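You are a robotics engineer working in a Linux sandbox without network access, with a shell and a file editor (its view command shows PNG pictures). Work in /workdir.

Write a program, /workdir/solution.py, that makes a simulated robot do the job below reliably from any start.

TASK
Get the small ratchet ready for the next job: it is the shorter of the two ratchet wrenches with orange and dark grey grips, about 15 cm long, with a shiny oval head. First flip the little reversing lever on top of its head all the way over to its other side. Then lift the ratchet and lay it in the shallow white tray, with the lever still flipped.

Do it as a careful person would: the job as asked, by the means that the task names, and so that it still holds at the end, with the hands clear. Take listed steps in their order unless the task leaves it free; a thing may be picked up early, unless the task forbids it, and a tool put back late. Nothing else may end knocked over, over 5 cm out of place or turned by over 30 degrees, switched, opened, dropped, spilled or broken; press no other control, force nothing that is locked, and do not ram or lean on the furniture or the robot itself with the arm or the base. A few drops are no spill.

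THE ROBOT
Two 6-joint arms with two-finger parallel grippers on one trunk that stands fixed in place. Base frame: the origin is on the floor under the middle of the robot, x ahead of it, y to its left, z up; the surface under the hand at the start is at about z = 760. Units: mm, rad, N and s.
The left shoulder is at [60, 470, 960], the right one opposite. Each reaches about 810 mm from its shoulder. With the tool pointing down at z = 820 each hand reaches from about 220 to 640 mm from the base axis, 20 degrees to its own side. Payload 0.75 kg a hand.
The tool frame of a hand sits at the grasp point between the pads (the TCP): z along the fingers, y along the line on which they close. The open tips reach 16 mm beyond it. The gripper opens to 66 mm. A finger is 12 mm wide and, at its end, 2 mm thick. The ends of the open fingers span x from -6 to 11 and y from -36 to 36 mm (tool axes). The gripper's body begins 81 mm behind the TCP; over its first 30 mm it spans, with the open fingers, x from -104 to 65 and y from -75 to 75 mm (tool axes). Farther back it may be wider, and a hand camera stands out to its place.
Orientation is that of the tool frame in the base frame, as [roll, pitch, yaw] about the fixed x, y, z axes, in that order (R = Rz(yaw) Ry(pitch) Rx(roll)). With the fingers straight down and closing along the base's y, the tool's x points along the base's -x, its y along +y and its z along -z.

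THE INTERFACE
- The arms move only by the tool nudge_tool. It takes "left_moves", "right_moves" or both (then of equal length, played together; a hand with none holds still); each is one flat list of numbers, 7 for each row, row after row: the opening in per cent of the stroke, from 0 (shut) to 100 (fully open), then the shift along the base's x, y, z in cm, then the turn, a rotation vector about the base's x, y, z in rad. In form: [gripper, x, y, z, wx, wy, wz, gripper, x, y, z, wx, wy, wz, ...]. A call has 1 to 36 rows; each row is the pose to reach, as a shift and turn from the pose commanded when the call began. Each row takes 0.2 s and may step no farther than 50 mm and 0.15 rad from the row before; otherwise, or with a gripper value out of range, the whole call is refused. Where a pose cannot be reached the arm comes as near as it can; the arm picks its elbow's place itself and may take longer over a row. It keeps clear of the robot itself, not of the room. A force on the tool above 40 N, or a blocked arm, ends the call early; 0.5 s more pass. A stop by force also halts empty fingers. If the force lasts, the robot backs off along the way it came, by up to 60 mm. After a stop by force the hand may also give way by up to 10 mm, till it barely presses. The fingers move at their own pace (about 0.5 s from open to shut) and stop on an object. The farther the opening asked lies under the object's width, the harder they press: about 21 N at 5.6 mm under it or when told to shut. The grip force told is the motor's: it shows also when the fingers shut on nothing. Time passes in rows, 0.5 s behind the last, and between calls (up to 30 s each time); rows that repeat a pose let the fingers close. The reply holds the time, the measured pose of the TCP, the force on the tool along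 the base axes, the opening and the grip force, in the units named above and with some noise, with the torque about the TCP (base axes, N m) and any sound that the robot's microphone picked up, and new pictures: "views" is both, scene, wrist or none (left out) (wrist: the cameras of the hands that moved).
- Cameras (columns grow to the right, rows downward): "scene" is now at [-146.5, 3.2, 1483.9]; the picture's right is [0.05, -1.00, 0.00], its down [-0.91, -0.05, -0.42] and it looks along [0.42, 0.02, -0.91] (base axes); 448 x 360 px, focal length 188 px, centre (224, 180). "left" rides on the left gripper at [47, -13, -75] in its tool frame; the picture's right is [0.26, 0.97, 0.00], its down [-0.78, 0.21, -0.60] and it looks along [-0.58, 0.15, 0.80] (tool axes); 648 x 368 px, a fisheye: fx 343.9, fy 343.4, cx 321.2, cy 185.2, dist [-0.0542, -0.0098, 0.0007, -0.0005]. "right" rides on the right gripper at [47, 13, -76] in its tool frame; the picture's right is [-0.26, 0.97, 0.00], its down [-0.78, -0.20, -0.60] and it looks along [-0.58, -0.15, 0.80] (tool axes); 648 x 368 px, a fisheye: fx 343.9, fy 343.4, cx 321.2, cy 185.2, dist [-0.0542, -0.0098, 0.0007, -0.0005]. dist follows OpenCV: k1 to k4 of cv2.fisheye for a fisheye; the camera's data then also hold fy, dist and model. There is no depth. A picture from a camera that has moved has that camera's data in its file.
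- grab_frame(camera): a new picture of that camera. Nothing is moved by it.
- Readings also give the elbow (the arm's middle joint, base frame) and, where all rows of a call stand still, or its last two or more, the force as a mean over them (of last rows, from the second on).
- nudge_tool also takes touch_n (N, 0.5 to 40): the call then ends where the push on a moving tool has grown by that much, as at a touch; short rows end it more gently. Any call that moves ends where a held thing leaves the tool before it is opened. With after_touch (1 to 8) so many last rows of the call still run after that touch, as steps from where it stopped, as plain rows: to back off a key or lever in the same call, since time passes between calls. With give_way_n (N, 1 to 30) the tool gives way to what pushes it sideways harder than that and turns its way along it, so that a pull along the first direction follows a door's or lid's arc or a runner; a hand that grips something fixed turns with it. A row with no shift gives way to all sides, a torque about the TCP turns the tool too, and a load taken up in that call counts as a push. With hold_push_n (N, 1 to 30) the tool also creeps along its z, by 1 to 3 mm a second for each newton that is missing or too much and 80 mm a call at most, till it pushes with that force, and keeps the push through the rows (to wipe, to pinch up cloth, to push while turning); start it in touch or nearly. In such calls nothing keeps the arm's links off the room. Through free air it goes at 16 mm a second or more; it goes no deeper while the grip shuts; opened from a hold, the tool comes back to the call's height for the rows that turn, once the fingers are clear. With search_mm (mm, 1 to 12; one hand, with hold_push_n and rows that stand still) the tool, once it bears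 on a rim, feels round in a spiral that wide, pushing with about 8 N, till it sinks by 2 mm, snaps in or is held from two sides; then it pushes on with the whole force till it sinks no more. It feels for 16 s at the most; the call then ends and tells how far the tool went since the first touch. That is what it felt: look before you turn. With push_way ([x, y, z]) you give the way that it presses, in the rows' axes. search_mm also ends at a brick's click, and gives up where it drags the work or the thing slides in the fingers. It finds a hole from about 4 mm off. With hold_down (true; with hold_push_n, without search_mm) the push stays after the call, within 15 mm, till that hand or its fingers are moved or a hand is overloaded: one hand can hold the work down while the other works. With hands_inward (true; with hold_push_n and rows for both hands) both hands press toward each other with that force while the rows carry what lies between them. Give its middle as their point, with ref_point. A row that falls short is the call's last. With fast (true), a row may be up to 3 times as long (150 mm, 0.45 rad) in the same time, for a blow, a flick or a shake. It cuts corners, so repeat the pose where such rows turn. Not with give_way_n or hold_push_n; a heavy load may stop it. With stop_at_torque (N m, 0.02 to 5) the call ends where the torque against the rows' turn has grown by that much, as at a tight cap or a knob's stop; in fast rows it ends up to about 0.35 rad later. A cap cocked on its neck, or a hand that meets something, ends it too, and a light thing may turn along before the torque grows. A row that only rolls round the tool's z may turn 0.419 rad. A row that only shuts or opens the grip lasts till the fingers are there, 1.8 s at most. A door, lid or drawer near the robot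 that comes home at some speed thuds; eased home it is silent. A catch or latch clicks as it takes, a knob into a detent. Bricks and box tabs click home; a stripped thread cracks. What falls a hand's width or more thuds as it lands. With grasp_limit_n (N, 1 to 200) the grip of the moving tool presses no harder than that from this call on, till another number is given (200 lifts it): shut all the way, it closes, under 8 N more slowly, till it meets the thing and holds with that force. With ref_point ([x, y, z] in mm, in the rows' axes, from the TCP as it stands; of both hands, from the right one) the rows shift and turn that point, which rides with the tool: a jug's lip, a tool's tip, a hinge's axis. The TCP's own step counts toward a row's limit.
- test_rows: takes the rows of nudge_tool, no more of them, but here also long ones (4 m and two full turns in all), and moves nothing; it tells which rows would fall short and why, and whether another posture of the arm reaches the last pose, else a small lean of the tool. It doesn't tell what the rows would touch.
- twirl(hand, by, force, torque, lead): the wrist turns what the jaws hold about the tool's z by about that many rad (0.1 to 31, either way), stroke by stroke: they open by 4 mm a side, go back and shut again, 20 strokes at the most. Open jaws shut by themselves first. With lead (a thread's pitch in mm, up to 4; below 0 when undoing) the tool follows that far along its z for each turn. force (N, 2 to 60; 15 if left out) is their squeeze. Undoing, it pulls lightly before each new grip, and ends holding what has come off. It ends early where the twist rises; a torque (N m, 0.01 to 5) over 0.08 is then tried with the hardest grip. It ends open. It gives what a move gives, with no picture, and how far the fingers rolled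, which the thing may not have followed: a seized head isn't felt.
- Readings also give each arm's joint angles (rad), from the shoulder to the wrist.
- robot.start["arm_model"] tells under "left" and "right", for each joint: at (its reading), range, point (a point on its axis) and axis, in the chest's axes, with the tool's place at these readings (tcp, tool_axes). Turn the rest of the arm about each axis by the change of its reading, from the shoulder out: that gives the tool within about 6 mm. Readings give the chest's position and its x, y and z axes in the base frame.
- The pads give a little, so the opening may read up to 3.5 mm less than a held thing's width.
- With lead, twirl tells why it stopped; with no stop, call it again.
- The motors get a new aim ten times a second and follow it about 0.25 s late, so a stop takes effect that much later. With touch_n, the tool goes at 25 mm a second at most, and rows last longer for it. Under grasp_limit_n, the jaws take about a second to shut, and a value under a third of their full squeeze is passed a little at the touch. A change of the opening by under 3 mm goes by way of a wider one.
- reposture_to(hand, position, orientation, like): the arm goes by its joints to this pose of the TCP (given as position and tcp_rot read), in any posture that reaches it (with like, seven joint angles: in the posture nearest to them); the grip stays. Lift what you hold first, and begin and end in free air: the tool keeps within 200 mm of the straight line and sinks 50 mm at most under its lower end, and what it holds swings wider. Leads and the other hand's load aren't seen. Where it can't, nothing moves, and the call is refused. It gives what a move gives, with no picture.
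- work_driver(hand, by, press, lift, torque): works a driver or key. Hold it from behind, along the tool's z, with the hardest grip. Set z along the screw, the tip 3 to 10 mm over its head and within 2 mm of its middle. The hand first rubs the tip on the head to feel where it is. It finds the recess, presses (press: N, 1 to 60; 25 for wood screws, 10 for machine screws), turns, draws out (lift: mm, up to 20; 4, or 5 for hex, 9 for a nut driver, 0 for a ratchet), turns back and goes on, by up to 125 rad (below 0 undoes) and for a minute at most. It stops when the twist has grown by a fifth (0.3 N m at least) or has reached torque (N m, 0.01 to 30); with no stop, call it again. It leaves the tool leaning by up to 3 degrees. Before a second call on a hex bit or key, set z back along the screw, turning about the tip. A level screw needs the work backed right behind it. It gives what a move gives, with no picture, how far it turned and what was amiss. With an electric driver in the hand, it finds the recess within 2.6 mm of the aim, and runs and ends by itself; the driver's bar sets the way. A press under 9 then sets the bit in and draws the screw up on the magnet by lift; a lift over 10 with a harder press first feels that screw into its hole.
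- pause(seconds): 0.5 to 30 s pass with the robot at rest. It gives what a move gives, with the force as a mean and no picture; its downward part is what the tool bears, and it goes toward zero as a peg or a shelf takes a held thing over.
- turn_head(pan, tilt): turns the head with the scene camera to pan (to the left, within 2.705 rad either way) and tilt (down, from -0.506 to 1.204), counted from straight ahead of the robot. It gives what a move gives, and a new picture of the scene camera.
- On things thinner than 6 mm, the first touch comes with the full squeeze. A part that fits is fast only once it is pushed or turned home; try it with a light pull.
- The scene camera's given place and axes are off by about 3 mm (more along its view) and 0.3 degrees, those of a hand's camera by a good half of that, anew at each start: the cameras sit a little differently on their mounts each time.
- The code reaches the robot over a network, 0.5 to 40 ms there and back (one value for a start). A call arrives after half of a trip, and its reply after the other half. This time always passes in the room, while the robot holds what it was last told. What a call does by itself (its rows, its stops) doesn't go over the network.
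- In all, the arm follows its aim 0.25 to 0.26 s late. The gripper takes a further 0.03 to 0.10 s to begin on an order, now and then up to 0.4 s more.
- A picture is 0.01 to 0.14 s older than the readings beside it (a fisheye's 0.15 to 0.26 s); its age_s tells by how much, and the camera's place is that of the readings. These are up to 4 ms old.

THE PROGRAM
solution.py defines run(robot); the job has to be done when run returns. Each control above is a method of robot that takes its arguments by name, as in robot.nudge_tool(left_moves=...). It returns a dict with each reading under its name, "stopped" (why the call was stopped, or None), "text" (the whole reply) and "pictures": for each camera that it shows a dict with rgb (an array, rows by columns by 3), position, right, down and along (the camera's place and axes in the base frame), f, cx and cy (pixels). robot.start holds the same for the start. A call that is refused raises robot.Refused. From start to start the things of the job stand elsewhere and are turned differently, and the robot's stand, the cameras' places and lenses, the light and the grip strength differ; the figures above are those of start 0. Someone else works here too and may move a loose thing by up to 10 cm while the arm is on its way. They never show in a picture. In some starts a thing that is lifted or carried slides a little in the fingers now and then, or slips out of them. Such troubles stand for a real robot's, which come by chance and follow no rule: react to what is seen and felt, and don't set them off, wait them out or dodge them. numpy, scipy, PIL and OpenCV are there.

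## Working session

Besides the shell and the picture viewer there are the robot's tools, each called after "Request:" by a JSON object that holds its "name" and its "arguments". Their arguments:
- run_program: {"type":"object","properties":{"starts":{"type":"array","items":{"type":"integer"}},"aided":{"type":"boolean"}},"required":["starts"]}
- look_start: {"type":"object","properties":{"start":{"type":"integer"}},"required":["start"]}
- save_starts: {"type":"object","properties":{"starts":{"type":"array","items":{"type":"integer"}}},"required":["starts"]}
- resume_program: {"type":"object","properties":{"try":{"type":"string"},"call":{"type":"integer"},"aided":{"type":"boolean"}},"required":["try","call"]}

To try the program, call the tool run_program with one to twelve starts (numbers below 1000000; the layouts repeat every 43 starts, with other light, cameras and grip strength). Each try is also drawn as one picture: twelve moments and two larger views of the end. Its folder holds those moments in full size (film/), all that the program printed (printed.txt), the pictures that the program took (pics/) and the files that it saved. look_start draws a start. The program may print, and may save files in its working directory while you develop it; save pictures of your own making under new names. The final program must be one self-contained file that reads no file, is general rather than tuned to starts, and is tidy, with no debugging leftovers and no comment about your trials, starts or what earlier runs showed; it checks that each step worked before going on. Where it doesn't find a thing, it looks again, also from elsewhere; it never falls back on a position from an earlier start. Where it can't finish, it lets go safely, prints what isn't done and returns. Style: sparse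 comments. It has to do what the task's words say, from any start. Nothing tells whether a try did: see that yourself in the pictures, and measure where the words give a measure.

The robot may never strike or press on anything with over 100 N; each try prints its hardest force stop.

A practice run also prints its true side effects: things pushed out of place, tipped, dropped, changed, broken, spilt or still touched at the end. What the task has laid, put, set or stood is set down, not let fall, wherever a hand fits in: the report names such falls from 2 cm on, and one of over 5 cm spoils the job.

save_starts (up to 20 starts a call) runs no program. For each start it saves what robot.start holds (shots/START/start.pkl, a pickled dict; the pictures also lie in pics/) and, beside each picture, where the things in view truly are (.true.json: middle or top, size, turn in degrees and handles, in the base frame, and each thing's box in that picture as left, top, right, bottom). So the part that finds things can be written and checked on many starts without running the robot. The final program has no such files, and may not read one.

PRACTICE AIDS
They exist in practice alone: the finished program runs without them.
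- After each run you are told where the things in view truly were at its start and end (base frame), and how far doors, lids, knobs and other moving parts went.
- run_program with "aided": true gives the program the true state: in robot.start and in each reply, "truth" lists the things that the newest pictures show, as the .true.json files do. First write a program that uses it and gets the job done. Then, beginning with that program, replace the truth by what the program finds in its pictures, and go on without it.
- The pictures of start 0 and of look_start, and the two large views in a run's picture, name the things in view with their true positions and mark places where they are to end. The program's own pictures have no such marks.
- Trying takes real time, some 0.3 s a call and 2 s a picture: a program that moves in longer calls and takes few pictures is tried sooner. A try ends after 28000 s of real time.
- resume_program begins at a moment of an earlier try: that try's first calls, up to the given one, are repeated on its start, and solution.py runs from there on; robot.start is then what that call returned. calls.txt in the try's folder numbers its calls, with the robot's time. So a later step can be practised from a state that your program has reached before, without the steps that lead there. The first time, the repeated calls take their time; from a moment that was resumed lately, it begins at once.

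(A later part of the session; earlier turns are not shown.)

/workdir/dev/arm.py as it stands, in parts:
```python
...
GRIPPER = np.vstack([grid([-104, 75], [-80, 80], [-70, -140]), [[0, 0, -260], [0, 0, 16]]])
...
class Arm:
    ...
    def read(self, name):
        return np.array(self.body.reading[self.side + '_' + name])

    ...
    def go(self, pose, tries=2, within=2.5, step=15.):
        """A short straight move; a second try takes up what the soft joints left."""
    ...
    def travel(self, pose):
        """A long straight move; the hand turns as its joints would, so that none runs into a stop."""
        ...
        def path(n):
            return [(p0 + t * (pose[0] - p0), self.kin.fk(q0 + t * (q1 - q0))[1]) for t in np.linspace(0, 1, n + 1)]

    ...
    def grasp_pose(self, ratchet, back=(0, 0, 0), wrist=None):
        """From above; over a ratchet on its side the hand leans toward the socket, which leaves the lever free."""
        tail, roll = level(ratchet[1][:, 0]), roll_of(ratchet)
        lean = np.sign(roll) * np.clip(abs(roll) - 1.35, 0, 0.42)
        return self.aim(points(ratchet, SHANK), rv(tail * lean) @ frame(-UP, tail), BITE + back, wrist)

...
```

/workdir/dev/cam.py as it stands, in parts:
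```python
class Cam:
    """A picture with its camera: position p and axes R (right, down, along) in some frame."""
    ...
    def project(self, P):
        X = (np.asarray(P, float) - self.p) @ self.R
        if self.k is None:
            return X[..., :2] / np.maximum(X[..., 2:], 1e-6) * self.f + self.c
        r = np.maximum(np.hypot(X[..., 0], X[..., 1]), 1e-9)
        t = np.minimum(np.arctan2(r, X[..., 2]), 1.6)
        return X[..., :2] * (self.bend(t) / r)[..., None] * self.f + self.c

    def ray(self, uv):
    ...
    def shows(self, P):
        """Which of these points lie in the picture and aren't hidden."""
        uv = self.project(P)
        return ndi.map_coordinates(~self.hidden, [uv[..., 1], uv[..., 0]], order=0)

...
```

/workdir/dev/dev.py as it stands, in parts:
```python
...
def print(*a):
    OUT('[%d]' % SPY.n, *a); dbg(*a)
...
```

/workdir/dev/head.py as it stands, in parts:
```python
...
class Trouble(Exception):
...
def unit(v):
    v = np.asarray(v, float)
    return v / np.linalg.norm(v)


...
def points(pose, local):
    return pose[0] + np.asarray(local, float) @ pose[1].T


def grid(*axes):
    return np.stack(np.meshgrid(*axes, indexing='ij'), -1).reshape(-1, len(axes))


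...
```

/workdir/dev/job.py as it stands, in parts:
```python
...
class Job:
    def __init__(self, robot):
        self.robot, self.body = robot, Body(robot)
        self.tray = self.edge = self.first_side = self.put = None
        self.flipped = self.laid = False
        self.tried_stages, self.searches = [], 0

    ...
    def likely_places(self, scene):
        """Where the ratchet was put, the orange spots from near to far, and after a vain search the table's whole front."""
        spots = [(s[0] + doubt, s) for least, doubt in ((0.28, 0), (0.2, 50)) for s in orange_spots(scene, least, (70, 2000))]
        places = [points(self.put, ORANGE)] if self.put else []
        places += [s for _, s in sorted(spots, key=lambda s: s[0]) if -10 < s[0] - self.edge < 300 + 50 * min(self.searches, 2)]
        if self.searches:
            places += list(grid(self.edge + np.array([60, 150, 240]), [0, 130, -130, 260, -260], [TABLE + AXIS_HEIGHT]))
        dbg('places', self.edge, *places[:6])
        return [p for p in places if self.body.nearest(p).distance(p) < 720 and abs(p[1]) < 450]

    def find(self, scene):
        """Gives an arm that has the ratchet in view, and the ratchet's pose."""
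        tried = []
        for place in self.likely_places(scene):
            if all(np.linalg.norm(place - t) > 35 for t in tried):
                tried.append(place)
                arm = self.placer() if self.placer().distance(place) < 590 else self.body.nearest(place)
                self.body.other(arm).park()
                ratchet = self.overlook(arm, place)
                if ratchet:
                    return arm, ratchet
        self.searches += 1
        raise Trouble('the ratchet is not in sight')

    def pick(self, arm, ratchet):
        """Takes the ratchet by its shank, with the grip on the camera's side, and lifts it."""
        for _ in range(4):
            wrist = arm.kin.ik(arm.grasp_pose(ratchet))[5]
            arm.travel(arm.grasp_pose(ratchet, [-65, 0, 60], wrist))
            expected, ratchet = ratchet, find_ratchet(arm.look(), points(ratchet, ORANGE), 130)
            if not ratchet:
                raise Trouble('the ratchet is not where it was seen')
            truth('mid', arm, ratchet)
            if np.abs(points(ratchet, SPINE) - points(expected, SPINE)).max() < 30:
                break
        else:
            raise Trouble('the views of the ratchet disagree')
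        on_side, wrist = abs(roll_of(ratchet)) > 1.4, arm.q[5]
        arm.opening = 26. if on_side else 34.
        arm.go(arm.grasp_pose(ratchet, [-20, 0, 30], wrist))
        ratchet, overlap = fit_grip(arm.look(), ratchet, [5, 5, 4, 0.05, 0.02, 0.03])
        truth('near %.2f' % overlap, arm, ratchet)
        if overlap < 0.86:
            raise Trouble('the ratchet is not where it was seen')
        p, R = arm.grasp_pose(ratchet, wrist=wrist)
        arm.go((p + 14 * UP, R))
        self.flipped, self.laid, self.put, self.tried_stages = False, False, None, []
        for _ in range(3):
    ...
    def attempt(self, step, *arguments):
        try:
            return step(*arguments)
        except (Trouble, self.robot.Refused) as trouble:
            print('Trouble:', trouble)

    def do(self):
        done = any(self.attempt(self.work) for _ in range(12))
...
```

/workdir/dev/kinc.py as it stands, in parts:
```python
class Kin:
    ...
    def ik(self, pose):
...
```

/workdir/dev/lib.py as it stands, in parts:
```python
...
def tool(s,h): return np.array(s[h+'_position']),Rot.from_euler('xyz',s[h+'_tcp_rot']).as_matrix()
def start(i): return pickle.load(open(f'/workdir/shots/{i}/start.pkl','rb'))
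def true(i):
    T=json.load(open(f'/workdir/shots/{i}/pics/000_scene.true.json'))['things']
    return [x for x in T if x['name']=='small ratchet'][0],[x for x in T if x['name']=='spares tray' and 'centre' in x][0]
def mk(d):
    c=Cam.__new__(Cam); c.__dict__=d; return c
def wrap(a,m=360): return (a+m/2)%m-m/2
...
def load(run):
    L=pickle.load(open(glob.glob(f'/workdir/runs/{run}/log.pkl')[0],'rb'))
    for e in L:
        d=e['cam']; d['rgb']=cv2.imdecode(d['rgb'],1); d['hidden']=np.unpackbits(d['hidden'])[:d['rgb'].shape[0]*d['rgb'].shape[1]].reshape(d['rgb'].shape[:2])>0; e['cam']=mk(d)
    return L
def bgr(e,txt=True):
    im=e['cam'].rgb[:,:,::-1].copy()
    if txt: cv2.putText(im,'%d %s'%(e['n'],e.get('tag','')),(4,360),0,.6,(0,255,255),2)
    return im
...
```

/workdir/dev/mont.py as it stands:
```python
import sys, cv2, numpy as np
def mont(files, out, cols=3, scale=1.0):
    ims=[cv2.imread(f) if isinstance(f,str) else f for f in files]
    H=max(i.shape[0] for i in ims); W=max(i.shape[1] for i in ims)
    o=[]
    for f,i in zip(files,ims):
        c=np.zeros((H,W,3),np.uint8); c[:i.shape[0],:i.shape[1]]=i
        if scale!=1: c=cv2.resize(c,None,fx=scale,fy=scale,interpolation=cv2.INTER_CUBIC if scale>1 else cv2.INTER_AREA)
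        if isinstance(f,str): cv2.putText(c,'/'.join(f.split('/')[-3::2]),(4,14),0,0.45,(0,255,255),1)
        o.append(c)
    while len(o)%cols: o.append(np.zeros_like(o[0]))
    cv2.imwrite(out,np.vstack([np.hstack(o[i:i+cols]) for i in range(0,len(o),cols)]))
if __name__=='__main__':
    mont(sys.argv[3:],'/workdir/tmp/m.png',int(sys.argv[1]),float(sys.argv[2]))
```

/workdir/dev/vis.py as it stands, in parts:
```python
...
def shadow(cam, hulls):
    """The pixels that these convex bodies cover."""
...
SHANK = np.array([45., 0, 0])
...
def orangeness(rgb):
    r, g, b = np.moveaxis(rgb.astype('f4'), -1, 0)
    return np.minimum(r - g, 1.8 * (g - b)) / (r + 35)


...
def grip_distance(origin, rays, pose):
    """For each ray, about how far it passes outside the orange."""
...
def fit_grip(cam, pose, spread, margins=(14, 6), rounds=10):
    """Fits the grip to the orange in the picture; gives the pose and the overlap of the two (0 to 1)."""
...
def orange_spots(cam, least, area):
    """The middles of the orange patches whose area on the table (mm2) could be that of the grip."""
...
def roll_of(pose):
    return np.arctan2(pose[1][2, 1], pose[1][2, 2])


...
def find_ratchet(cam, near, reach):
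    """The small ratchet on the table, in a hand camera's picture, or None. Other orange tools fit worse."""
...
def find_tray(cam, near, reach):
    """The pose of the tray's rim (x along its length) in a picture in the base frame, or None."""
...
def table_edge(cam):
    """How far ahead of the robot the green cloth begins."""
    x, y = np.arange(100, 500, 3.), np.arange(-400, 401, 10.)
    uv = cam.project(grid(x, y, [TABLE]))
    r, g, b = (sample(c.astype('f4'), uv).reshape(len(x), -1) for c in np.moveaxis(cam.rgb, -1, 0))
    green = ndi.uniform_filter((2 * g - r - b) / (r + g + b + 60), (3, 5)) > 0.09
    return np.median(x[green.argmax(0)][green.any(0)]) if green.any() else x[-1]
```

```bash
cd /workdir/dev; head -50 ../runs/024_start68/dbg.txt; ls ../runs/024_start68; cat v1.py; python3 v1.py 024_start68 2 1.0 13 16
```

```text
[6] calibrate left [ 0.4 -0.8  0.4] [0.  0.  0.2] [-0.1  0.1 -0.7] [0.  0.  0.2]
[10] calibrate right [ 0.4 -0.  -1.1] [-0.   0.   0.2] [-0.   0.1 -0.7] [-0.   0.   0.2]
[11] tray match 1.77
[11] tray [ 307.3 -169.8  782. ] yaw 106.5 true []
[11] places 217.0 [439.7 173.3 777. ] [445.1 172.9 777. ]
[13]   spot [456.2 163.2 777. ] overlap 0.99 height 2 pitch 0.08 seen 1.00
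[13]   spot [456.2 163.2 777. ] overlap 0.79 height 5 pitch -0.14 seen 1.00
[16]   spot [449.  165.8 777. ] overlap 0.68 height -5 pitch 0.04 seen 1.00
[16]   spot [449.  165.8 777. ] overlap 0.63 height -25 pitch 0.02 seen 1.00
[16] Trouble: the ratchet is not where it was seen
[21] tray match 1.77
[21] tray [ 307.3 -169.7  782. ] yaw 106.6 true []
[21] places 217.0 [439.7 173.2 777. ] [444.4 173.  777. ]
[23]   spot [454.8 163.8 777. ] overlap 1.00 height 3 pitch 0.07 seen 1.00
[23]   spot [454.8 163.8 777. ] overlap 0.78 height 7 pitch -0.11 seen 1.00
[26]   spot [449.4 166.3 777. ] overlap 0.76 height -5 pitch 0.03 seen 1.00
[26]   spot [449.4 166.3 777. ] overlap 0.64 height -20 pitch -0.03 seen 1.00
[26] Trouble: the ratchet is not where it was seen
[31] tray match 1.77
[31] tray [ 307.3 -169.8  782. ] yaw 106.5 true []
[31] places 217.0 [440.9 173.  777. ] [444.4 173.  777. ]
[33]   spot [455.2 163.4 777. ] overlap 0.99 height 4 pitch 0.06 seen 1.00
[33]   spot [455.2 163.4 777. ] overlap 0.79 height 5 pitch -0.12 seen 1.00
[36]   spot [449.3 165.4 777. ] overlap 0.64 height -4 pitch 0.05 seen 1.00
[36]   spot [449.3 165.4 777. ] overlap 0.58 height -10 pitch -0.04 seen 1.00
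[36] Trouble: the ratchet is not where it was seen
[41] tray match 1.77
[41] tray [ 307.3 -169.7  782. ] yaw 106.5 true []
[41] places 217.0 [439.7 173.2 777. ] [446.3 172.5 777. ]
[43]   spot [455.1 163.2 777. ] overlap 0.99 height 3 pitch 0.07 seen 1.00
[43]   spot [455.1 163.2 777. ] overlap 0.77 height 4 pitch -0.13 seen 1.00
[46]   spot [449.7 166.  777. ] overlap 0.74 height -4 pitch 0.04 seen 1.00
[46]   spot [449.7 166.  777. ] overlap 0.64 height -19 pitch -0.03 seen 1.00
[46] Trouble: the ratchet is not where it was seen
[51] tray match 1.77
[51] tray [ 307.2 -169.8  782. ] yaw 106.6 true []
[51] places 217.0 [440.9 173.  777. ] [445.5 172.7 777. ]
[53]   spot [455.2 163.2 777. ] overlap 0.99 height 4 pitch 0.06 seen 1.00
[53]   spot [455.2 163.2 777. ] overlap 0.80 height 4 pitch -0.14 seen 1.00
[56]   spot [448.2 166.  777. ] overlap 0.62 height -7 pitch 0.00 seen 1.00
[56]   spot [448.2 166.  777. ] overlap 0.60 height -16 pitch 0.03 seen 1.00
[56] Trouble: the ratchet is not where it was seen
[61] tray match 1.77
[61] tray [ 307.3 -169.8  782. ] yaw 106.6 true []
[61] places 217.0 [439.7 173.2 777. ] [444.4 173.  777. ]
[63]   spot [454.9 163.7 777. ] overlap 0.99 height 1 pitch 0.08 seen 1.00
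[63]   spot [454.9 163.7 777. ] overlap 0.77 height 4 pitch -0.14 seen 1.00
[66]   spot [449.8 166.  777. ] overlap 0.74 height -5 pitch 0.03 seen 1.00
[66]   spot [449.8 166.  777. ] overlap 0.59 height -5 pitch -0.05 seen 1.00
[66] Trouble: the ratchet is not where it was seen
calls.txt
dbg.txt
film
film.png
log.pkl
pics
printed.txt
replies.pkl
solution.py
exec(open('lib.py').read())
L=load(sys.argv[1]); ns=[int(a) for a in sys.argv[4:]]
print([e['n'] for e in L])
mont([cv2.resize(bgr(e),None,fx=float(sys.argv[3]),fy=float(sys.argv[3]),interpolation=cv2.INTER_AREA) for e in L if not ns or e['n'] in ns],'../tmp/m.png',int(sys.argv[2]))
[4, 6, 8, 10, 11, 13, 16, 21, 23, 26, 31, 33, 36, 41, 43, 46, 51, 53, 56, 61, 63, 66, 71, 73, 76, 81, 83, 86, 91, 93, 96, 101, 103, 106, 111, 113, 116, 121, 123, 126]
```

View /workdir/tmp/m.png

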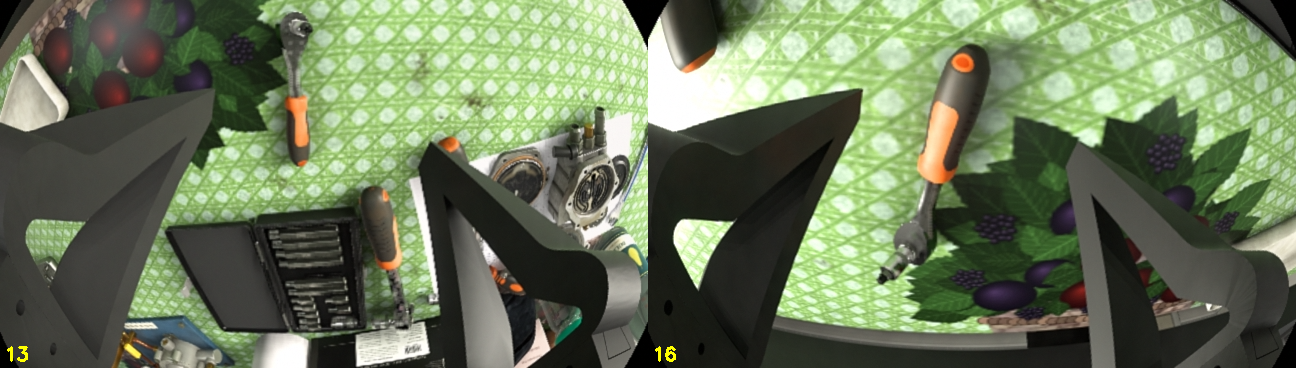

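```bash
cd /workdir/dev; cat lib.py v4.py t8.py; cat > t17.py <<'E'
exec(open('lib.py').read())
L=load('024_start68')
ims=[]
for e in L:
    if e['n'] in (13,16,26):
        rgb=cv2.cvtColor(bgr(e),cv2.COLOR_BGR2RGB)
        o=orangeness(rgb)
        sl=np.s_[20:220,220:380]
        ims.append(cv2.resize(bgr(e)[sl],None,fx=2.5,fy=2.5,interpolation=cv2.INTER_NEAREST))
        ims.append(cv2.resize(cv2.applyColorMap(np.clip(o[sl]*400,0,255).astype('u1'),cv2.COLORMAP_JET),None,fx=2.5,fy=2.5,interpolation=cv2.INTER_NEAREST))
        if e['n']==16:
            print(rgb[140,275:315:2]); print(o[140,275:315:2].round(2))
mont(ims[:4],'../tmp/m.png',4)
E
python3 t17.py
```

```text
import pickle, json, glob, time, sys
sys.path.insert(0,'/workdir/dev')
from mont import mont
for f in ('head','kinc','cam','vis'): exec(open(f'/workdir/dev/{f}.py').read())
np.set_printoptions(precision=2, suppress=True, linewidth=170)
def tool(s,h): return np.array(s[h+'_position']),Rot.from_euler('xyz',s[h+'_tcp_rot']).as_matrix()
def start(i): return pickle.load(open(f'/workdir/shots/{i}/start.pkl','rb'))
def true(i):
    T=json.load(open(f'/workdir/shots/{i}/pics/000_scene.true.json'))['things']
    return [x for x in T if x['name']=='small ratchet'][0],[x for x in T if x['name']=='spares tray' and 'centre' in x][0]
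def mk(d):
    c=Cam.__new__(Cam); c.__dict__=d; return c
def wrap(a,m=360): return (a+m/2)%m-m/2
def dbg(*a,**k): pass
def load(run):
    L=pickle.load(open(glob.glob(f'/workdir/runs/{run}/log.pkl')[0],'rb'))
    for e in L:
        d=e['cam']; d['rgb']=cv2.imdecode(d['rgb'],1); d['hidden']=np.unpackbits(d['hidden'])[:d['rgb'].shape[0]*d['rgb'].shape[1]].reshape(d['rgb'].shape[:2])>0; e['cam']=mk(d)
    return L
def bgr(e,txt=True):
    im=e['cam'].rgb[:,:,::-1].copy()
    if txt: cv2.putText(im,'%d %s'%(e['n'],e.get('tag','')),(4,360),0,.6,(0,255,255),2)
    return im
def rect(cam,pose,z=-5.65,mm=.1,marks=True,gain=True):
    x,y=np.meshgrid(np.arange(-14,28,mm),np.arange(-13,13,mm),indexing='ij')
    uv=cam.project(points(pose,np.stack([x,y,x*0+z],-1))).astype('f4')
    im=cv2.remap(cam.rgb[:,:,::-1],uv,None,cv2.INTER_CUBIC)
    if gain: im=np.clip((im/np.percentile(im,97))**.6*255,0,255).astype('u1')
    if marks:
        for (cx,cy,r) in ((0,0,6.4),(9.24,6.79,1.29),(9.24,-6.79,1.29),(14.2,0,2.98)):
            for a in np.arange(0,6.28,.4): im[int((cx+r*np.cos(a)+14)/mm):,int((cy+r*np.sin(a)+13)/mm):][:2,:2]=(0,0,255)
    return np.ascontiguousarray(im)
exec(open('lib.py').read())
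def overlay(e,pose,scale=3,half=70):
    c=e['cam']; uv=c.project(points(pose,[95,0,0])); px=np.linalg.norm(points(pose,ORANGE)-c.p)/c.f[0]; h=half/px
    s=np.linspace(-h,h,420); U=np.stack(np.meshgrid(uv[0]+s,uv[1]+s),-1).astype('f4')
    im=cv2.remap(c.rgb[:,:,::-1],U,None,cv2.INTER_CUBIC)
    d=grip_distance(c.p,c.ray(U.reshape(-1,2)),pose).reshape(420,420)
    cs,_=cv2.findContours((d<0).astype('u1'),cv2.RETR_LIST,cv2.CHAIN_APPROX_NONE)
    cv2.drawContours(im,cs,-1,(255,255,0),1); cv2.putText(im,'%d %s'%(e['n'],e.get('tag','')),(4,410),0,.6,(0,255,255),2)
    return im
if __name__=='__main__':
    L=load(sys.argv[1]); ns=[int(a) for a in sys.argv[2:]]
    print([(e['n'],e.get('tag')) for e in L if 'pose' in e and not e['tag'].startswith('plate')])
    mont([overlay(e,e['pose'],half=55) for e in L if 'pose' in e and e['n'] in ns],'../tmp/m.png',4)
exec(open('lib.py').read())
import os
S=[]
for i in range(46):
    s=start(i); r,t=true(i)
    for h in ('left','right'):
        c=Cam(s['pictures'][h]); tp=tool(s,h); c.hidden=finger_mask(c.within(*tp),66)
        S.append((f's{i}{h[0]}',c,r))
for run in sorted(os.listdir('/workdir/runs')):
    if not os.path.exists(f'/workdir/runs/{run}/log.pkl') or run<'016': continue
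    for e in load(run):
        r=[x for x in e['truth'] if x['name']=='small ratchet']
        if e['kind']=='look' and e['held'] is None and r and r[0]['centre'][2]<780 and e['opening']>60: S.append((f"{run}/{e['n']}",e['cam'],r[0]))
t0=time.time(); n=0
for name,c,r in S:
    a=np.radians(r['yaw']); d=np.array([np.cos(a),np.sin(a),0]); o=np.array(r['centre'])+23*d
    uv=np.round(c.project(np.array(r['centre'])+np.outer([0,25,50,68],d))).astype(int)
    if (uv<5).any() or (uv>[640,360]).any() or c.hidden[uv[:,1],uv[:,0]].any(): continue
    f=find_ratchet(c,o,130); n+=1
    if not f: print(name,'NONE dist %.0f'%np.linalg.norm(c.p-o)); continue
    ye=wrap(np.degrees(np.arctan2(f[1][1,0],f[1][0,0]))-r['yaw']); ov=fit_grip(c,f,[1,1,1,.01,.01,.01],(6,),1)[1]
    print(name,'dist %.0f yawerr %.0f roll %.0f tilt %s ov %.2f'%(np.linalg.norm(c.p-o),ye,np.degrees(roll_of(f)),r['tilt'],ov),'<<<<' if abs(ye)>10 or abs(abs(np.degrees(roll_of(f)))-r['tilt'])>15 else '')
print((time.time()-t0)/n)
[[124 142  81]
 [131 120  76]
 [238 195 146]
 [255 221 169]
 [255 228 180]
 [255 227 179]
 [255 221 172]
 [255 215 165]
 [255 206 153]
 [254 193 135]
 [255 182 118]
 [254 172 103]
 [255 163  92]
 [222 138  81]
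 [103  67  45]
 [ 78  64  54]
 [ 70  58  48]
 [ 59  48  40]
 [ 51  41  35]
 [ 48  39  32]]
[-0.11  0.07  0.16  0.12  0.09  0.1   0.12  0.14  0.17  0.21  0.25  0.28  0.32  0.33  0.26  0.12  0.11  0.12  0.12  0.11]
```

View /workdir/tmp/m.png

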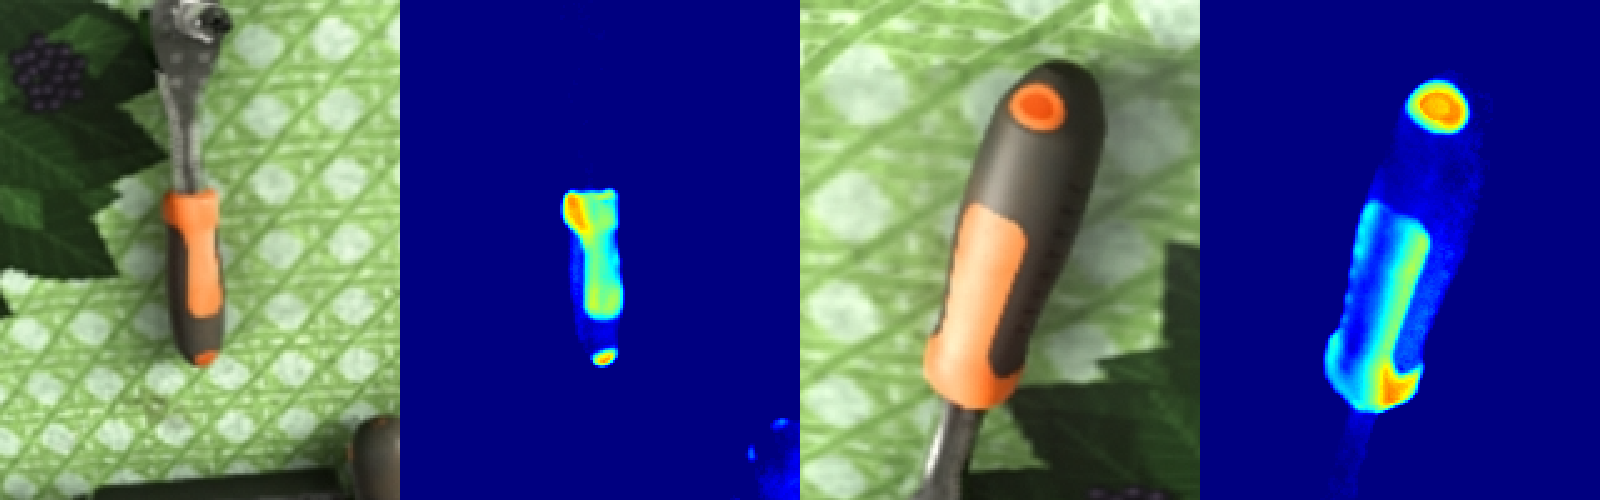

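```bash
cd /workdir/dev; cat > t18.py <<'E'
exec(open('lib.py').read())
import os
D=[]
for run in sorted(os.listdir('/workdir/runs')):
    if not os.path.exists(f'/workdir/runs/{run}/log.pkl') or run<'019': continue
    L=load(run)
    for e in L:
        t=e.get('tag','')
        if t.startswith(('mid','near','held')) :
            c=e['cam']; pose,ov=fit_grip(c,e['pose'],[3,3,3,.05,.02,.03],(6,),3)
            D.append(dict(run=run,n=e['n'],tag=t.split()[0],cam=c.__dict__,pose=pose,ov=ov))
print(len(D))
pickle.dump(D,open('/workdir/tmp/views.pkl','wb'))
for tag in ('mid','near','held'):
    o=np.array([d['ov'] for d in D if d['tag']==tag]); print(tag,len(o),np.percentile(o,[0,5,10,25,50]))
for d in sorted(D,key=lambda d:d['ov'])[:16]: print(d['run'],d['n'],d['tag'],'%.2f'%d['ov'])
E
time python3 t18.py; nproc
```

```text
258
mid 65 [0.79 0.88 0.95 0.97 0.98]
near 59 [0.95 0.97 0.98 0.98 0.99]
held 134 [0.   0.   0.95 0.98 0.99]
020_start35 34 held 0.00
020_start35 39 held 0.00
020_start35 150 held 0.00
021_start35 76 held 0.00
021_start35 87 held 0.00
021_start35 98 held 0.00
021_start35 109 held 0.00
021_start35 120 held 0.00
021_start35 131 held 0.00
021_start35 142 held 0.00
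021_start35 153 held 0.00
021_start22 184 mid 0.79
020_start35 21 mid 0.85
020_start35 15 mid 0.86
021_start22 181 mid 0.88
021_start22 179 mid 0.90
2
real	0m19.038s
user	0m17.202s
sys	0m0.816s
```

```bash
cd /workdir/dev; cat > t19.py <<'E'
exec(open('lib.py').read())
D=[d for d in pickle.load(open('/workdir/tmp/views.pkl','rb')) if d['ov']>0.93]
# add the glare views, posed by a provisional measure
old=orangeness
def new(rgb):
    r, g, b = np.moveaxis(rgb.astype('f4'), -1, 0)
    d=np.where(r>245,np.maximum(r-g,np.minimum(1.3*(g-b),2.5*(r-g))),r-g)
    return np.minimum(d, 1.8 * (g - b)) / (np.minimum(r,170) + 35)
orangeness=new
for e in load('024_start68'):
    if e['n'] in (16,26,36):
        c=e['cam']; f=find_ratchet(c,np.array([449,166,777.]),130)
        print(f and fit_grip(c,f,[3,3,3,.05,.02,.03],(6,),3)[1])
        if f: D.append(dict(run='68',n=e['n'],tag='mid',cam=c.__dict__,pose=f,ov=1))
pickle.dump(D,open('/workdir/tmp/views2.pkl','wb'))
A=[];B=[]
for d in D:
    c=mk(d['cam']); box=c.project(points(d['pose'],grid([40,80,105,140],[-22,22],[-11,11])))
    lo,hi=(np.clip(v,0,[648,368]).astype(int) for v in (box.min(0),box.max(0)))
    uv=grid(np.arange(lo[0],hi[0],3),np.arange(lo[1],hi[1],3)); uv=uv[~c.hidden[uv[:,1],uv[:,0]]]
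    off=grip_distance(c.p,c.ray(uv),d['pose']); px=c.rgb[uv[:,1],uv[:,0]]
    a=px[off<-1.2]; b=px[(off>2)&(off<10)]
    A.append(a[np.random.randint(len(a),size=300)]); B.append(b[np.random.randint(len(b),size=600)])
A=np.vstack(A).astype(int);B=np.vstack(B).astype(int)
np.savez('/workdir/tmp/px.npz',A=A,B=B)
def plot(fx,fy):
    H=[np.histogram2d(fy(P),fx(P),bins=[np.arange(-60,200),np.arange(0,257)])[0][::-1] for P in (A,B)]
    im=np.zeros(H[0].shape+(3,),'u1'); im[...,2]=np.clip(np.log1p(H[0])*110,0,255); im[...,1]=np.clip(np.log1p(H[1])*110,0,255)
    for v in range(-50,200,50): im[199-v,:,0]=200
    for v in range(0,256,50): im[:,v,0]=200
    return cv2.resize(im,None,fx=2,fy=2,interpolation=cv2.INTER_NEAREST)
mont([plot(lambda P:P[:,0],lambda P:P[:,0]-P[:,1]),plot(lambda P:P[:,0],lambda P:P[:,1]-P[:,2]),plot(lambda P:P[:,1],lambda P:P[:,0]-P[:,1])],'../tmp/m.png',3)
E
python3 t19.py
```

```text
0.9654036243822076
0.9563025210084034
0.9459459459459459
```

View /workdir/tmp/m.png

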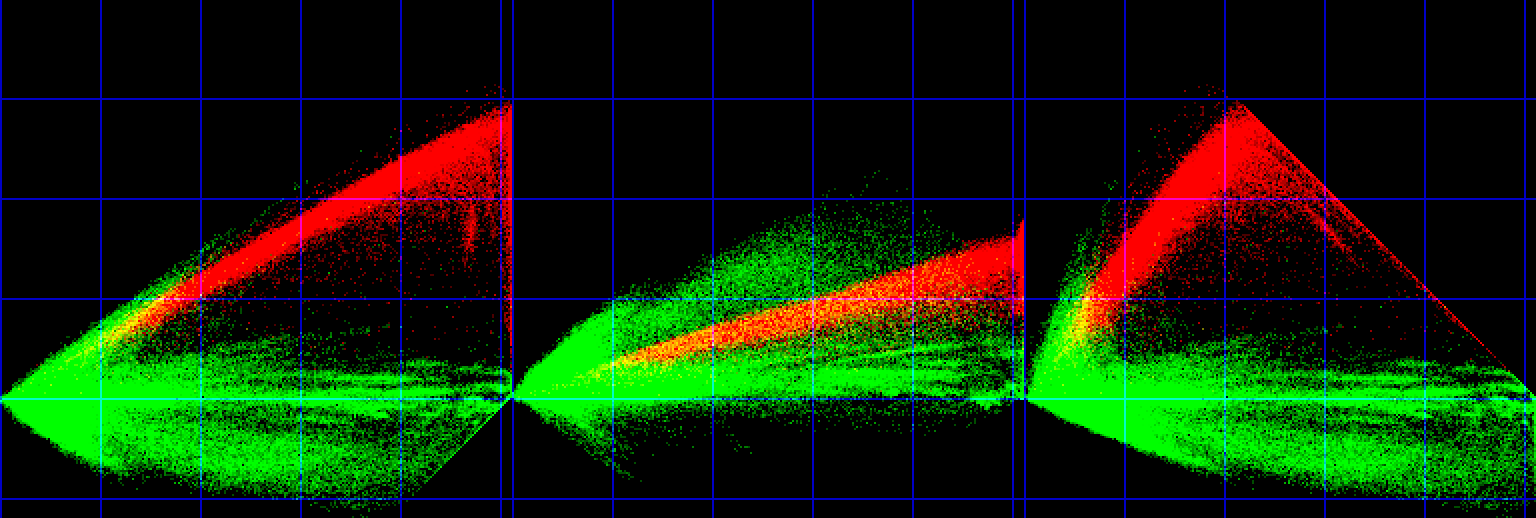

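```bash
cd /workdir/dev; python3 - <<'E'
s=open('vis.py').read()
s=s.replace("""    return np.minimum(r - g, 1.8 * (g - b)) / (r + 35)
""","""    # Glare clips the red channel; the other two tell how much of it is lost.
    red = np.maximum(r - g, np.minimum(1.6 * (g - b), 3 * (r - g)) * np.clip((r - 235) / 12, 0, 1) * (r > g) - 255 * (r <= 235))
    return np.minimum(np.minimum(red, 1.8 * (g - b)) / (np.minimum(r, 190) + 35), 0.5)
""")
s=s.replace("""    red = np.maximum(r - g, np.minimum(1.6 * (g - b), 3 * (r - g)) * np.clip((r - 235) / 12, 0, 1) * (r > g) - 255 * (r <= 235))
""","""    red = np.where(r > 243, np.maximum(r - g, np.minimum(1.6 * (g - b), 3 * (r - g))), r - g)
""")
open('vis.py','w').write(s)
E
cat > t20.py <<'E'
exec(open('lib.py').read())
new=orangeness
def old(rgb):
    r, g, b = np.moveaxis(rgb.astype('f4'), -1, 0)
    return np.minimum(r - g, 1.8 * (g - b)) / (r + 35)
D=pickle.load(open('/workdir/tmp/views2.pkl','rb'))+[d for d in pickle.load(open('/workdir/tmp/views.pkl','rb')) if 0<d['ov']<=0.93]
R=[]
for d in D:
    c=mk(d['cam']); out=[]
    for orangeness in (old,new):
        out.append(fit_grip(c,d['pose'],[12,12,12,1,.05,.1],(6,),8))
    a,b=out[0][0],out[1][0]
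    dd=points(b,SHANK)-points(a,SHANK); v=unit(points(a,SHANK)-c.p)
    R.append((out[0][1],out[1][1],dd@v,np.linalg.norm(dd-v*(dd@v)),np.degrees(roll_of(b)-roll_of(a))))
R=np.array(R)
print(np.percentile(R,[0,2,10,50,90,98,100],axis=0))
for i in np.argsort(R[:,1])[:10]: print(D[i]['run'],D[i]['n'],D[i]['tag'],R[i])
E
python3 t20.py
```

```text
[[ 0.64  0.79 -8.98  0.   -6.75]
 [ 0.86  0.91 -0.78  0.   -2.44]
 [ 0.97  0.97 -0.21  0.   -1.18]
 [ 0.99  0.99  0.02  0.07 -0.23]
 [ 1.    1.    0.51  0.22  0.01]
 [ 1.    1.    1.16  0.46  0.43]
 [ 1.    1.    1.93  1.15  1.32]]
021_start22 184 mid [ 0.79  0.79 -0.47  0.15  0.74]
020_start35 21 mid [0.85 0.85 0.01 0.   0.05]
020_start35 15 mid [0.86 0.86 0.1  0.02 0.02]
021_start22 181 mid [ 0.89  0.89 -8.98  1.15 -6.75]
021_start22 179 mid [0.91 0.91 0.25 0.05 0.03]
020_start35 176 mid [ 0.91  0.91  0.06  0.03 -0.03]
021_start4 26 held [ 0.96  0.94  0.01  0.18 -0.47]
022_start4 24 held [ 0.95  0.94  0.18  0.22 -0.52]
020_start35 179 near [ 0.95  0.95  1.26  0.45 -0.37]
023_start48 15 mid [ 0.95  0.95  0.91  0.08 -0.53]
```

```bash
cd /workdir/dev; python3 - <<'E'
s=open('job.py').read()
s=s.replace("""        self.searches += 1
        raise Trouble('the ratchet is not in sight')""","""        raise Trouble('the ratchet is not in sight')""")
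s=s.replace("""            print('Trouble:', trouble)
""","""            print('Trouble:', trouble)
            self.setbacks += 1
""")
s=s.replace("self.searches","self.setbacks")
s=s.replace("""and after a vain search the table's whole front""","""and after a setback the table's whole front""")
s=s.replace("""        for _ in range(4):
            wrist = arm.kin.ik(arm.grasp_pose(ratchet))[5]
            arm.travel(arm.grasp_pose(ratchet, [-65, 0, 60], wrist))""","""        elsewhere = np.array([-20, 0, 12]) * (self.setbacks % 3)
        for _ in range(4):
            wrist = arm.kin.ik(arm.grasp_pose(ratchet))[5]
            arm.travel(arm.grasp_pose(ratchet, elsewhere + [-65, 0, 60], wrist))""")
s=s.replace("arm.go(arm.grasp_pose(ratchet, [-20, 0, 30], wrist))","arm.go(arm.grasp_pose(ratchet, elsewhere / 2 + [-20, 0, 30], wrist))")
open('job.py','w').write(s)
E
grep -n setbacks job.py; time python3 t8.py | awk '{print}' | grep -E "NONE|<<<<|^[0-9.]+$" ; cat sum.sh; ls t*.py; head -30 t16.py
```

```text
140:        self.tried_stages, self.setbacks = [], 0
144:        for pan in np.roll([0, 0.3, -0.3], -self.setbacks):
160:        turn = rv(UP * (0, 0.5, -0.5)[self.setbacks % 3])
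170:        places += [s for _, s in sorted(spots, key=lambda s: s[0]) if -10 < s[0] - self.edge < 300 + 50 * min(self.setbacks, 2)]
171:        if self.setbacks:
191:        elsewhere = np.array([-20, 0, 12]) * (self.setbacks % 3)
367:            self.setbacks += 1
s16r NONE dist 376
s17r dist 444 yawerr 4 roll -9 tilt 28 ov 0.94 <<<<
s21l dist 382 yawerr 1 roll -12 tilt 28 ov 0.94 <<<<
s21r NONE dist 416
s31l NONE dist 412
s44l NONE dist 383
0.850080647938688
for d in /workdir/runs/$1_*; do echo "== $(basename $d)"; grep -E 'Trouble|STOP|pushed|in tray|Not done|Traceback|end t|> .*(thud|short|reach)' $d/dbg.txt | cut -c1-170; done
t10.py
t11.py
t12.py
t13.py
t14.py
t15.py
t16.py
t17.py
t18.py
t19.py
t20.py
t3.py
t4.py
t5.py
t6.py
t7.py
t8.py
t9.py
exec(open('lib.py').read())
import os
np.set_printoptions(precision=1)
E=[]
for i in range(46):
    s=start(i); r,t=true(i); f=find_tray(Cam(s['pictures']['scene']),np.array([430,0]),420)
    if not f: print(i,'none'); continue
    d=f[0]-t['centre']; E.append([d[0],d[1],wrap(np.degrees(np.arctan2(f[1][1,0],f[1][0,0]))-t['yaw'],180)])
E=np.array(E); print('head',E.mean(0),E.std(0),np.abs(E).max(0))
A=[]
for run in sorted(os.listdir('/workdir/runs')):
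    if not os.path.exists(f'/workdir/runs/{run}/log.pkl') or run<'016': continue
    for e in load(run+'/'):
        r=[x for x in e['truth'] if x['name']=='small ratchet']
        if r and e['held'] is not None and e['tool'][1][2,2]<-.9 and e['tool'][0][2]<860 and e.get('tag','')[:6]!='held 0.0':
            pose=join(e['tool'],e['held']); d=points(pose,MIDDLE)-r[0]['centre']
            ye=wrap(np.degrees(np.arctan2(pose[1][1,0],pose[1][0,0]))-r[0]['yaw'])
            print(run,e['n'],e['side'],e['tool'][0],d,'yaw %.1f'%ye)
real	2m7.486s
user	2m4.126s
sys	0m0.372s
```

Request:
{"name": "save_starts", "arguments": {"starts": [500000,500001,500002,500003,500004,500005,500006,500007,500008,500009,500010,500011,500012,500013,500014,500015,500016,500017,500018,500019]}}

```text
shots/500000: start.pkl, pics/000_scene.true.json, pics/000_right.true.json, pics/000_left.true.json
shots/500001: start.pkl, pics/000_scene.true.json, pics/000_right.true.json, pics/000_left.true.json
shots/500002: start.pkl, pics/000_scene.true.json, pics/000_right.true.json, pics/000_left.true.json
shots/500003: start.pkl, pics/000_scene.true.json, pics/000_right.true.json, pics/000_left.true.json
shots/500004: start.pkl, pics/000_scene.true.json, pics/000_right.true.json, pics/000_left.true.json
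shots/500005: start.pkl, pics/000_scene.true.json, pics/000_right.true.json, pics/000_left.true.json
shots/500006: start.pkl, pics/000_scene.true.json, pics/000_right.true.json, pics/000_left.true.json
shots/500007: start.pkl, pics/000_scene.true.json, pics/000_right.true.json, pics/000_left.true.json
shots/500008: start.pkl, pics/000_scene.true.json, pics/000_right.true.json, pics/000_left.true.json
shots/500009: start.pkl, pics/000_scene.true.json, pics/000_right.true.json, pics/000_left.true.json
shots/500010: start.pkl, pics/000_scene.true.json, pics/000_right.true.json, pics/000_left.true.json
shots/500011: start.pkl, pics/000_scene.true.json, pics/000_right.true.json, pics/000_left.true.json
shots/500012: start.pkl, pics/000_scene.true.json, pics/000_right.true.json, pics/000_left.true.json
shots/500013: start.pkl, pics/000_scene.true.json, pics/000_right.true.json, pics/000_left.true.json
shots/500014: start.pkl, pics/000_scene.true.json, pics/000_right.true.json, pics/000_left.true.json
shots/500015: start.pkl, pics/000_scene.true.json, pics/000_right.true.json, pics/000_left.true.json
shots/500016: start.pkl, pics/000_scene.true.json, pics/000_right.true.json, pics/000_left.true.json
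shots/500017: start.pkl, pics/000_scene.true.json, pics/000_right.true.json, pics/000_left.true.json
shots/500018: start.pkl, pics/000_scene.true.json, pics/000_right.true.json, pics/000_left.true.json
shots/500019: start.pkl, pics/000_scene.true.json, pics/000_right.true.json, pics/000_left.true.json
```

Request:
{"name": "save_starts", "arguments": {"starts": [500020,500021,500022,500023,500024,500025,500026,500027,500028,500029,500030,500031,500032,500033,500034,500035,500036,500037,500038,500039]}}

```text
shots/500020: start.pkl, pics/000_scene.true.json, pics/000_right.true.json, pics/000_left.true.json
shots/500021: start.pkl, pics/000_scene.true.json, pics/000_right.true.json, pics/000_left.true.json
shots/500022: start.pkl, pics/000_scene.true.json, pics/000_right.true.json, pics/000_left.true.json
shots/500023: start.pkl, pics/000_scene.true.json, pics/000_right.true.json, pics/000_left.true.json
shots/500024: start.pkl, pics/000_scene.true.json, pics/000_right.true.json, pics/000_left.true.json
shots/500025: start.pkl, pics/000_scene.true.json, pics/000_right.true.json, pics/000_left.true.json
shots/500026: start.pkl, pics/000_scene.true.json, pics/000_right.true.json, pics/000_left.true.json
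shots/500027: start.pkl, pics/000_scene.true.json, pics/000_right.true.json, pics/000_left.true.json
shots/500028: start.pkl, pics/000_scene.true.json, pics/000_right.true.json, pics/000_left.true.json
shots/500029: start.pkl, pics/000_scene.true.json, pics/000_right.true.json, pics/000_left.true.json
shots/500030: start.pkl, pics/000_scene.true.json, pics/000_right.true.json, pics/000_left.true.json
shots/500031: start.pkl, pics/000_scene.true.json, pics/000_right.true.json, pics/000_left.true.json
shots/500032: start.pkl, pics/000_scene.true.json, pics/000_right.true.json, pics/000_left.true.json
shots/500033: start.pkl, pics/000_scene.true.json, pics/000_right.true.json, pics/000_left.true.json
shots/500034: start.pkl, pics/000_scene.true.json, pics/000_right.true.json, pics/000_left.true.json
shots/500035: start.pkl, pics/000_scene.true.json, pics/000_right.true.json, pics/000_left.true.json
shots/500036: start.pkl, pics/000_scene.true.json, pics/000_right.true.json, pics/000_left.true.json
shots/500037: start.pkl, pics/000_scene.true.json, pics/000_right.true.json, pics/000_left.true.json
shots/500038: start.pkl, pics/000_scene.true.json, pics/000_right.true.json, pics/000_left.true.json
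shots/500039: start.pkl, pics/000_scene.true.json, pics/000_right.true.json, pics/000_left.true.json
```

Request:
{"name": "save_starts", "arguments": {"starts": [500040,500041,500042,500043,500044,500045,500046,500047,500048,500049,500050,500051,500052,500053,500054,500055,500056,500057,500058,500059]}}

```text
shots/500040: start.pkl, pics/000_scene.true.json, pics/000_right.true.json, pics/000_left.true.json
shots/500041: start.pkl, pics/000_scene.true.json, pics/000_right.true.json, pics/000_left.true.json
shots/500042: start.pkl, pics/000_scene.true.json, pics/000_right.true.json, pics/000_left.true.json
shots/500043: start.pkl, pics/000_scene.true.json, pics/000_right.true.json, pics/000_left.true.json
shots/500044: start.pkl, pics/000_scene.true.json, pics/000_right.true.json, pics/000_left.true.json
shots/500045: start.pkl, pics/000_scene.true.json, pics/000_right.true.json, pics/000_left.true.json
shots/500046: start.pkl, pics/000_scene.true.json, pics/000_right.true.json, pics/000_left.true.json
shots/500047: start.pkl, pics/000_scene.true.json, pics/000_right.true.json, pics/000_left.true.json
shots/500048: start.pkl, pics/000_scene.true.json, pics/000_right.true.json, pics/000_left.true.json
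shots/500049: start.pkl, pics/000_scene.true.json, pics/000_right.true.json, pics/000_left.true.json
shots/500050: start.pkl, pics/000_scene.true.json, pics/000_right.true.json, pics/000_left.true.json
shots/500051: start.pkl, pics/000_scene.true.json, pics/000_right.true.json, pics/000_left.true.json
shots/500052: start.pkl, pics/000_scene.true.json, pics/000_right.true.json, pics/000_left.true.json
shots/500053: start.pkl, pics/000_scene.true.json, pics/000_right.true.json, pics/000_left.true.json
shots/500054: start.pkl, pics/000_scene.true.json, pics/000_right.true.json, pics/000_left.true.json
shots/500055: start.pkl, pics/000_scene.true.json, pics/000_right.true.json, pics/000_left.true.json
shots/500056: start.pkl, pics/000_scene.true.json, pics/000_right.true.json, pics/000_left.true.json
shots/500057: start.pkl, pics/000_scene.true.json, pics/000_right.true.json, pics/000_left.true.json
shots/500058: start.pkl, pics/000_scene.true.json, pics/000_right.true.json, pics/000_left.true.json
shots/500059: start.pkl, pics/000_scene.true.json, pics/000_right.true.json, pics/000_left.true.json
```

```bash
cd /workdir/dev; cat > t21.py <<'E'
exec(open('lib.py').read())
import os
np.set_printoptions(precision=1)
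exec(open('arm.py').read().split('def hand_roll')[0])
M=[]
def dbg(*a): M.append(a[0])
E=[]
for i in sorted(int(d) for d in os.listdir('/workdir/shots')):
    s=start(i)
    try: r,t=true(i)
    except Exception as ex: print(i,'no truth'); continue
    c=Cam(s['pictures']['scene']); c.hidden=shadow(c,[points(tool(s,h),GRIPPER) for h in ('left','right')])
    f=find_tray(c,np.array([430,0]),420); edge=table_edge(c)
    a=np.radians(r['yaw']); o=np.array(r['centre'])+23*np.array([np.cos(a),np.sin(a),0])
    spots = [(p[0] + doubt, p) for least, doubt in ((0.28, 0), (0.2, 50)) for p in orange_spots(c, least, (70, 2000))]
    pl=[p for _,p in sorted(spots,key=lambda s:s[0]) if -10<p[0]-edge<300 and abs(p[1])<450]
    tried=[]
    for p in pl:
        if all(np.linalg.norm(p-q)>35 for q in tried): tried.append(p)
    rank=[k for k,p in enumerate(tried) if np.linalg.norm((p-o)[:2])<45]
    if not f: print(i,'no tray',M[-1]); continue
    d=f[0]-t['centre']; e=[d[0],d[1],wrap(np.degrees(np.arctan2(f[1][1,0],f[1][0,0]))-t['yaw'],180)]; E.append(e)
    if np.abs(e).max()>9 or abs(e[2])>4 or rank[:1]!=[0] or float(M[-1].split()[-1])<1.45: print(i,np.array(e),M[-1],'rank',rank,len(tried),'edge',edge,'seen',c.shows(o[None]))
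E=np.array(E); print(len(E),E.mean(0),E.std(0),np.abs(E).max(0))
E
time python3 t21.py
```

```text
7 [-12.7  -2.7  -0.6] tray match 1.81 rank [0] 2 edge 205.0 seen [ True]
17 [ 6.9 -0.1  0.1] tray match 1.84 rank [1] 2 edge 235.0 seen [ True]
20 [4.4 9.1 0.7] tray match 1.74 rank [0] 1 edge 238.0 seen [ True]
26 [-10.3  -0.2   0.1] tray match 1.59 rank [3] 4 edge 229.0 seen [ True]
31 [-4.4 -2.5  1.1] tray match 1.42 rank [0] 2 edge 286.0 seen [ True]
32 [-0.4 12.7  0.4] tray match 1.57 rank [0] 1 edge 217.0 seen [ True]
38 [2.4 3.1 0.3] tray match 1.78 rank [1, 2] 3 edge 211.0 seen [ True]
40 [-12.3   3.7   1.5] tray match 1.67 rank [1] 7 edge 229.0 seen [ True]
500005 [3.8 0.4 0.4] tray match 1.75 rank [5, 6] 7 edge 241.0 seen [ True]
500007 [ 9.6 -0.6  2.4] tray match 1.44 rank [0, 1] 2 edge 217.0 seen [ True]
500014 [-4.2  1.1  0.9] tray match 1.80 rank [8] 10 edge 232.0 seen [ True]
500016 [-0.6 -1.1  1.4] tray match 1.68 rank [4] 5 edge 217.0 seen [ True]
500021 [  1.3 -10.4  -0.2] tray match 1.82 rank [0] 1 edge 232.0 seen [ True]
500037 [-1.1  6.3  0.7] tray match 1.74 rank [3] 4 edge 211.0 seen [ True]
500038 [-4.6 -0.1  0.5] tray match 1.73 rank [1] 2 edge 238.0 seen [ True]
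500040 [ 4.  -9.4 -0.1] tray match 1.84 rank [0] 1 edge 235.0 seen [ True]
500046 [-3.5  5.2 -1. ] tray match 1.73 rank [2, 3] 4 edge 211.0 seen [ True]
500051 [14.9 -2.2 -0. ] tray match 1.77 rank [0] 1 edge 247.0 seen [ True]
500057 [-5.3  3.1 -0.2] tray match 1.79 rank [1] 3 edge 232.0 seen [ True]
500059 [-9.8 -4.3  2.1] tray match 1.75 rank [0] 1 edge 202.0 seen [ True]
106 [-1.   1.   0.2] [4.6 4.6 0.9] [14.9 12.7  3. ]
real	0m34.796s
user	0m49.364s
sys	0m1.181s
```

```bash
cd /workdir/dev; grep -n -A6 "def orangeness" vis.py; cat > t22.py <<'E'
exec(open('lib.py').read())
new=orangeness
def old(rgb):
    r, g, b = np.moveaxis(rgb.astype('f4'), -1, 0)
    return np.minimum(r - g, 1.8 * (g - b)) / (r + 35)
ims=[]
for i in (500005,500014,500016,500037):
    s=start(i); c=Cam(s['pictures']['scene']); im=cv2.resize(c.rgb[:,:,::-1],None,fx=4,fy=4,interpolation=cv2.INTER_CUBIC); edge=table_edge(c)
    for orangeness,least,col,rad in ((old,.28,(255,0,0),10),(new,.28,(0,0,255),14),(new,.2,(0,255,255),18)):
        for p in orange_spots(c,least,(70,2000)):
            if -10<p[0]-edge<300: cv2.circle(im,tuple((c.project(p)*4+2).astype(int).tolist()),rad,col,1)
    ims.append(im[500:900,500:1300])
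mont(ims,'../tmp/m.png',2)
E
python3 t22.py
```

```text
117:def orangeness(rgb):
118-    r, g, b = np.moveaxis(rgb.astype('f4'), -1, 0)
119-    # Glare clips the red channel; the other two tell how much of it is lost.
120-    red = np.where(r > 243, np.maximum(r - g, np.minimum(1.6 * (g - b), 3 * (r - g))), r - g)
121-    return np.minimum(np.minimum(red, 1.8 * (g - b)) / (np.minimum(r, 190) + 35), 0.5)
122-
123-
```

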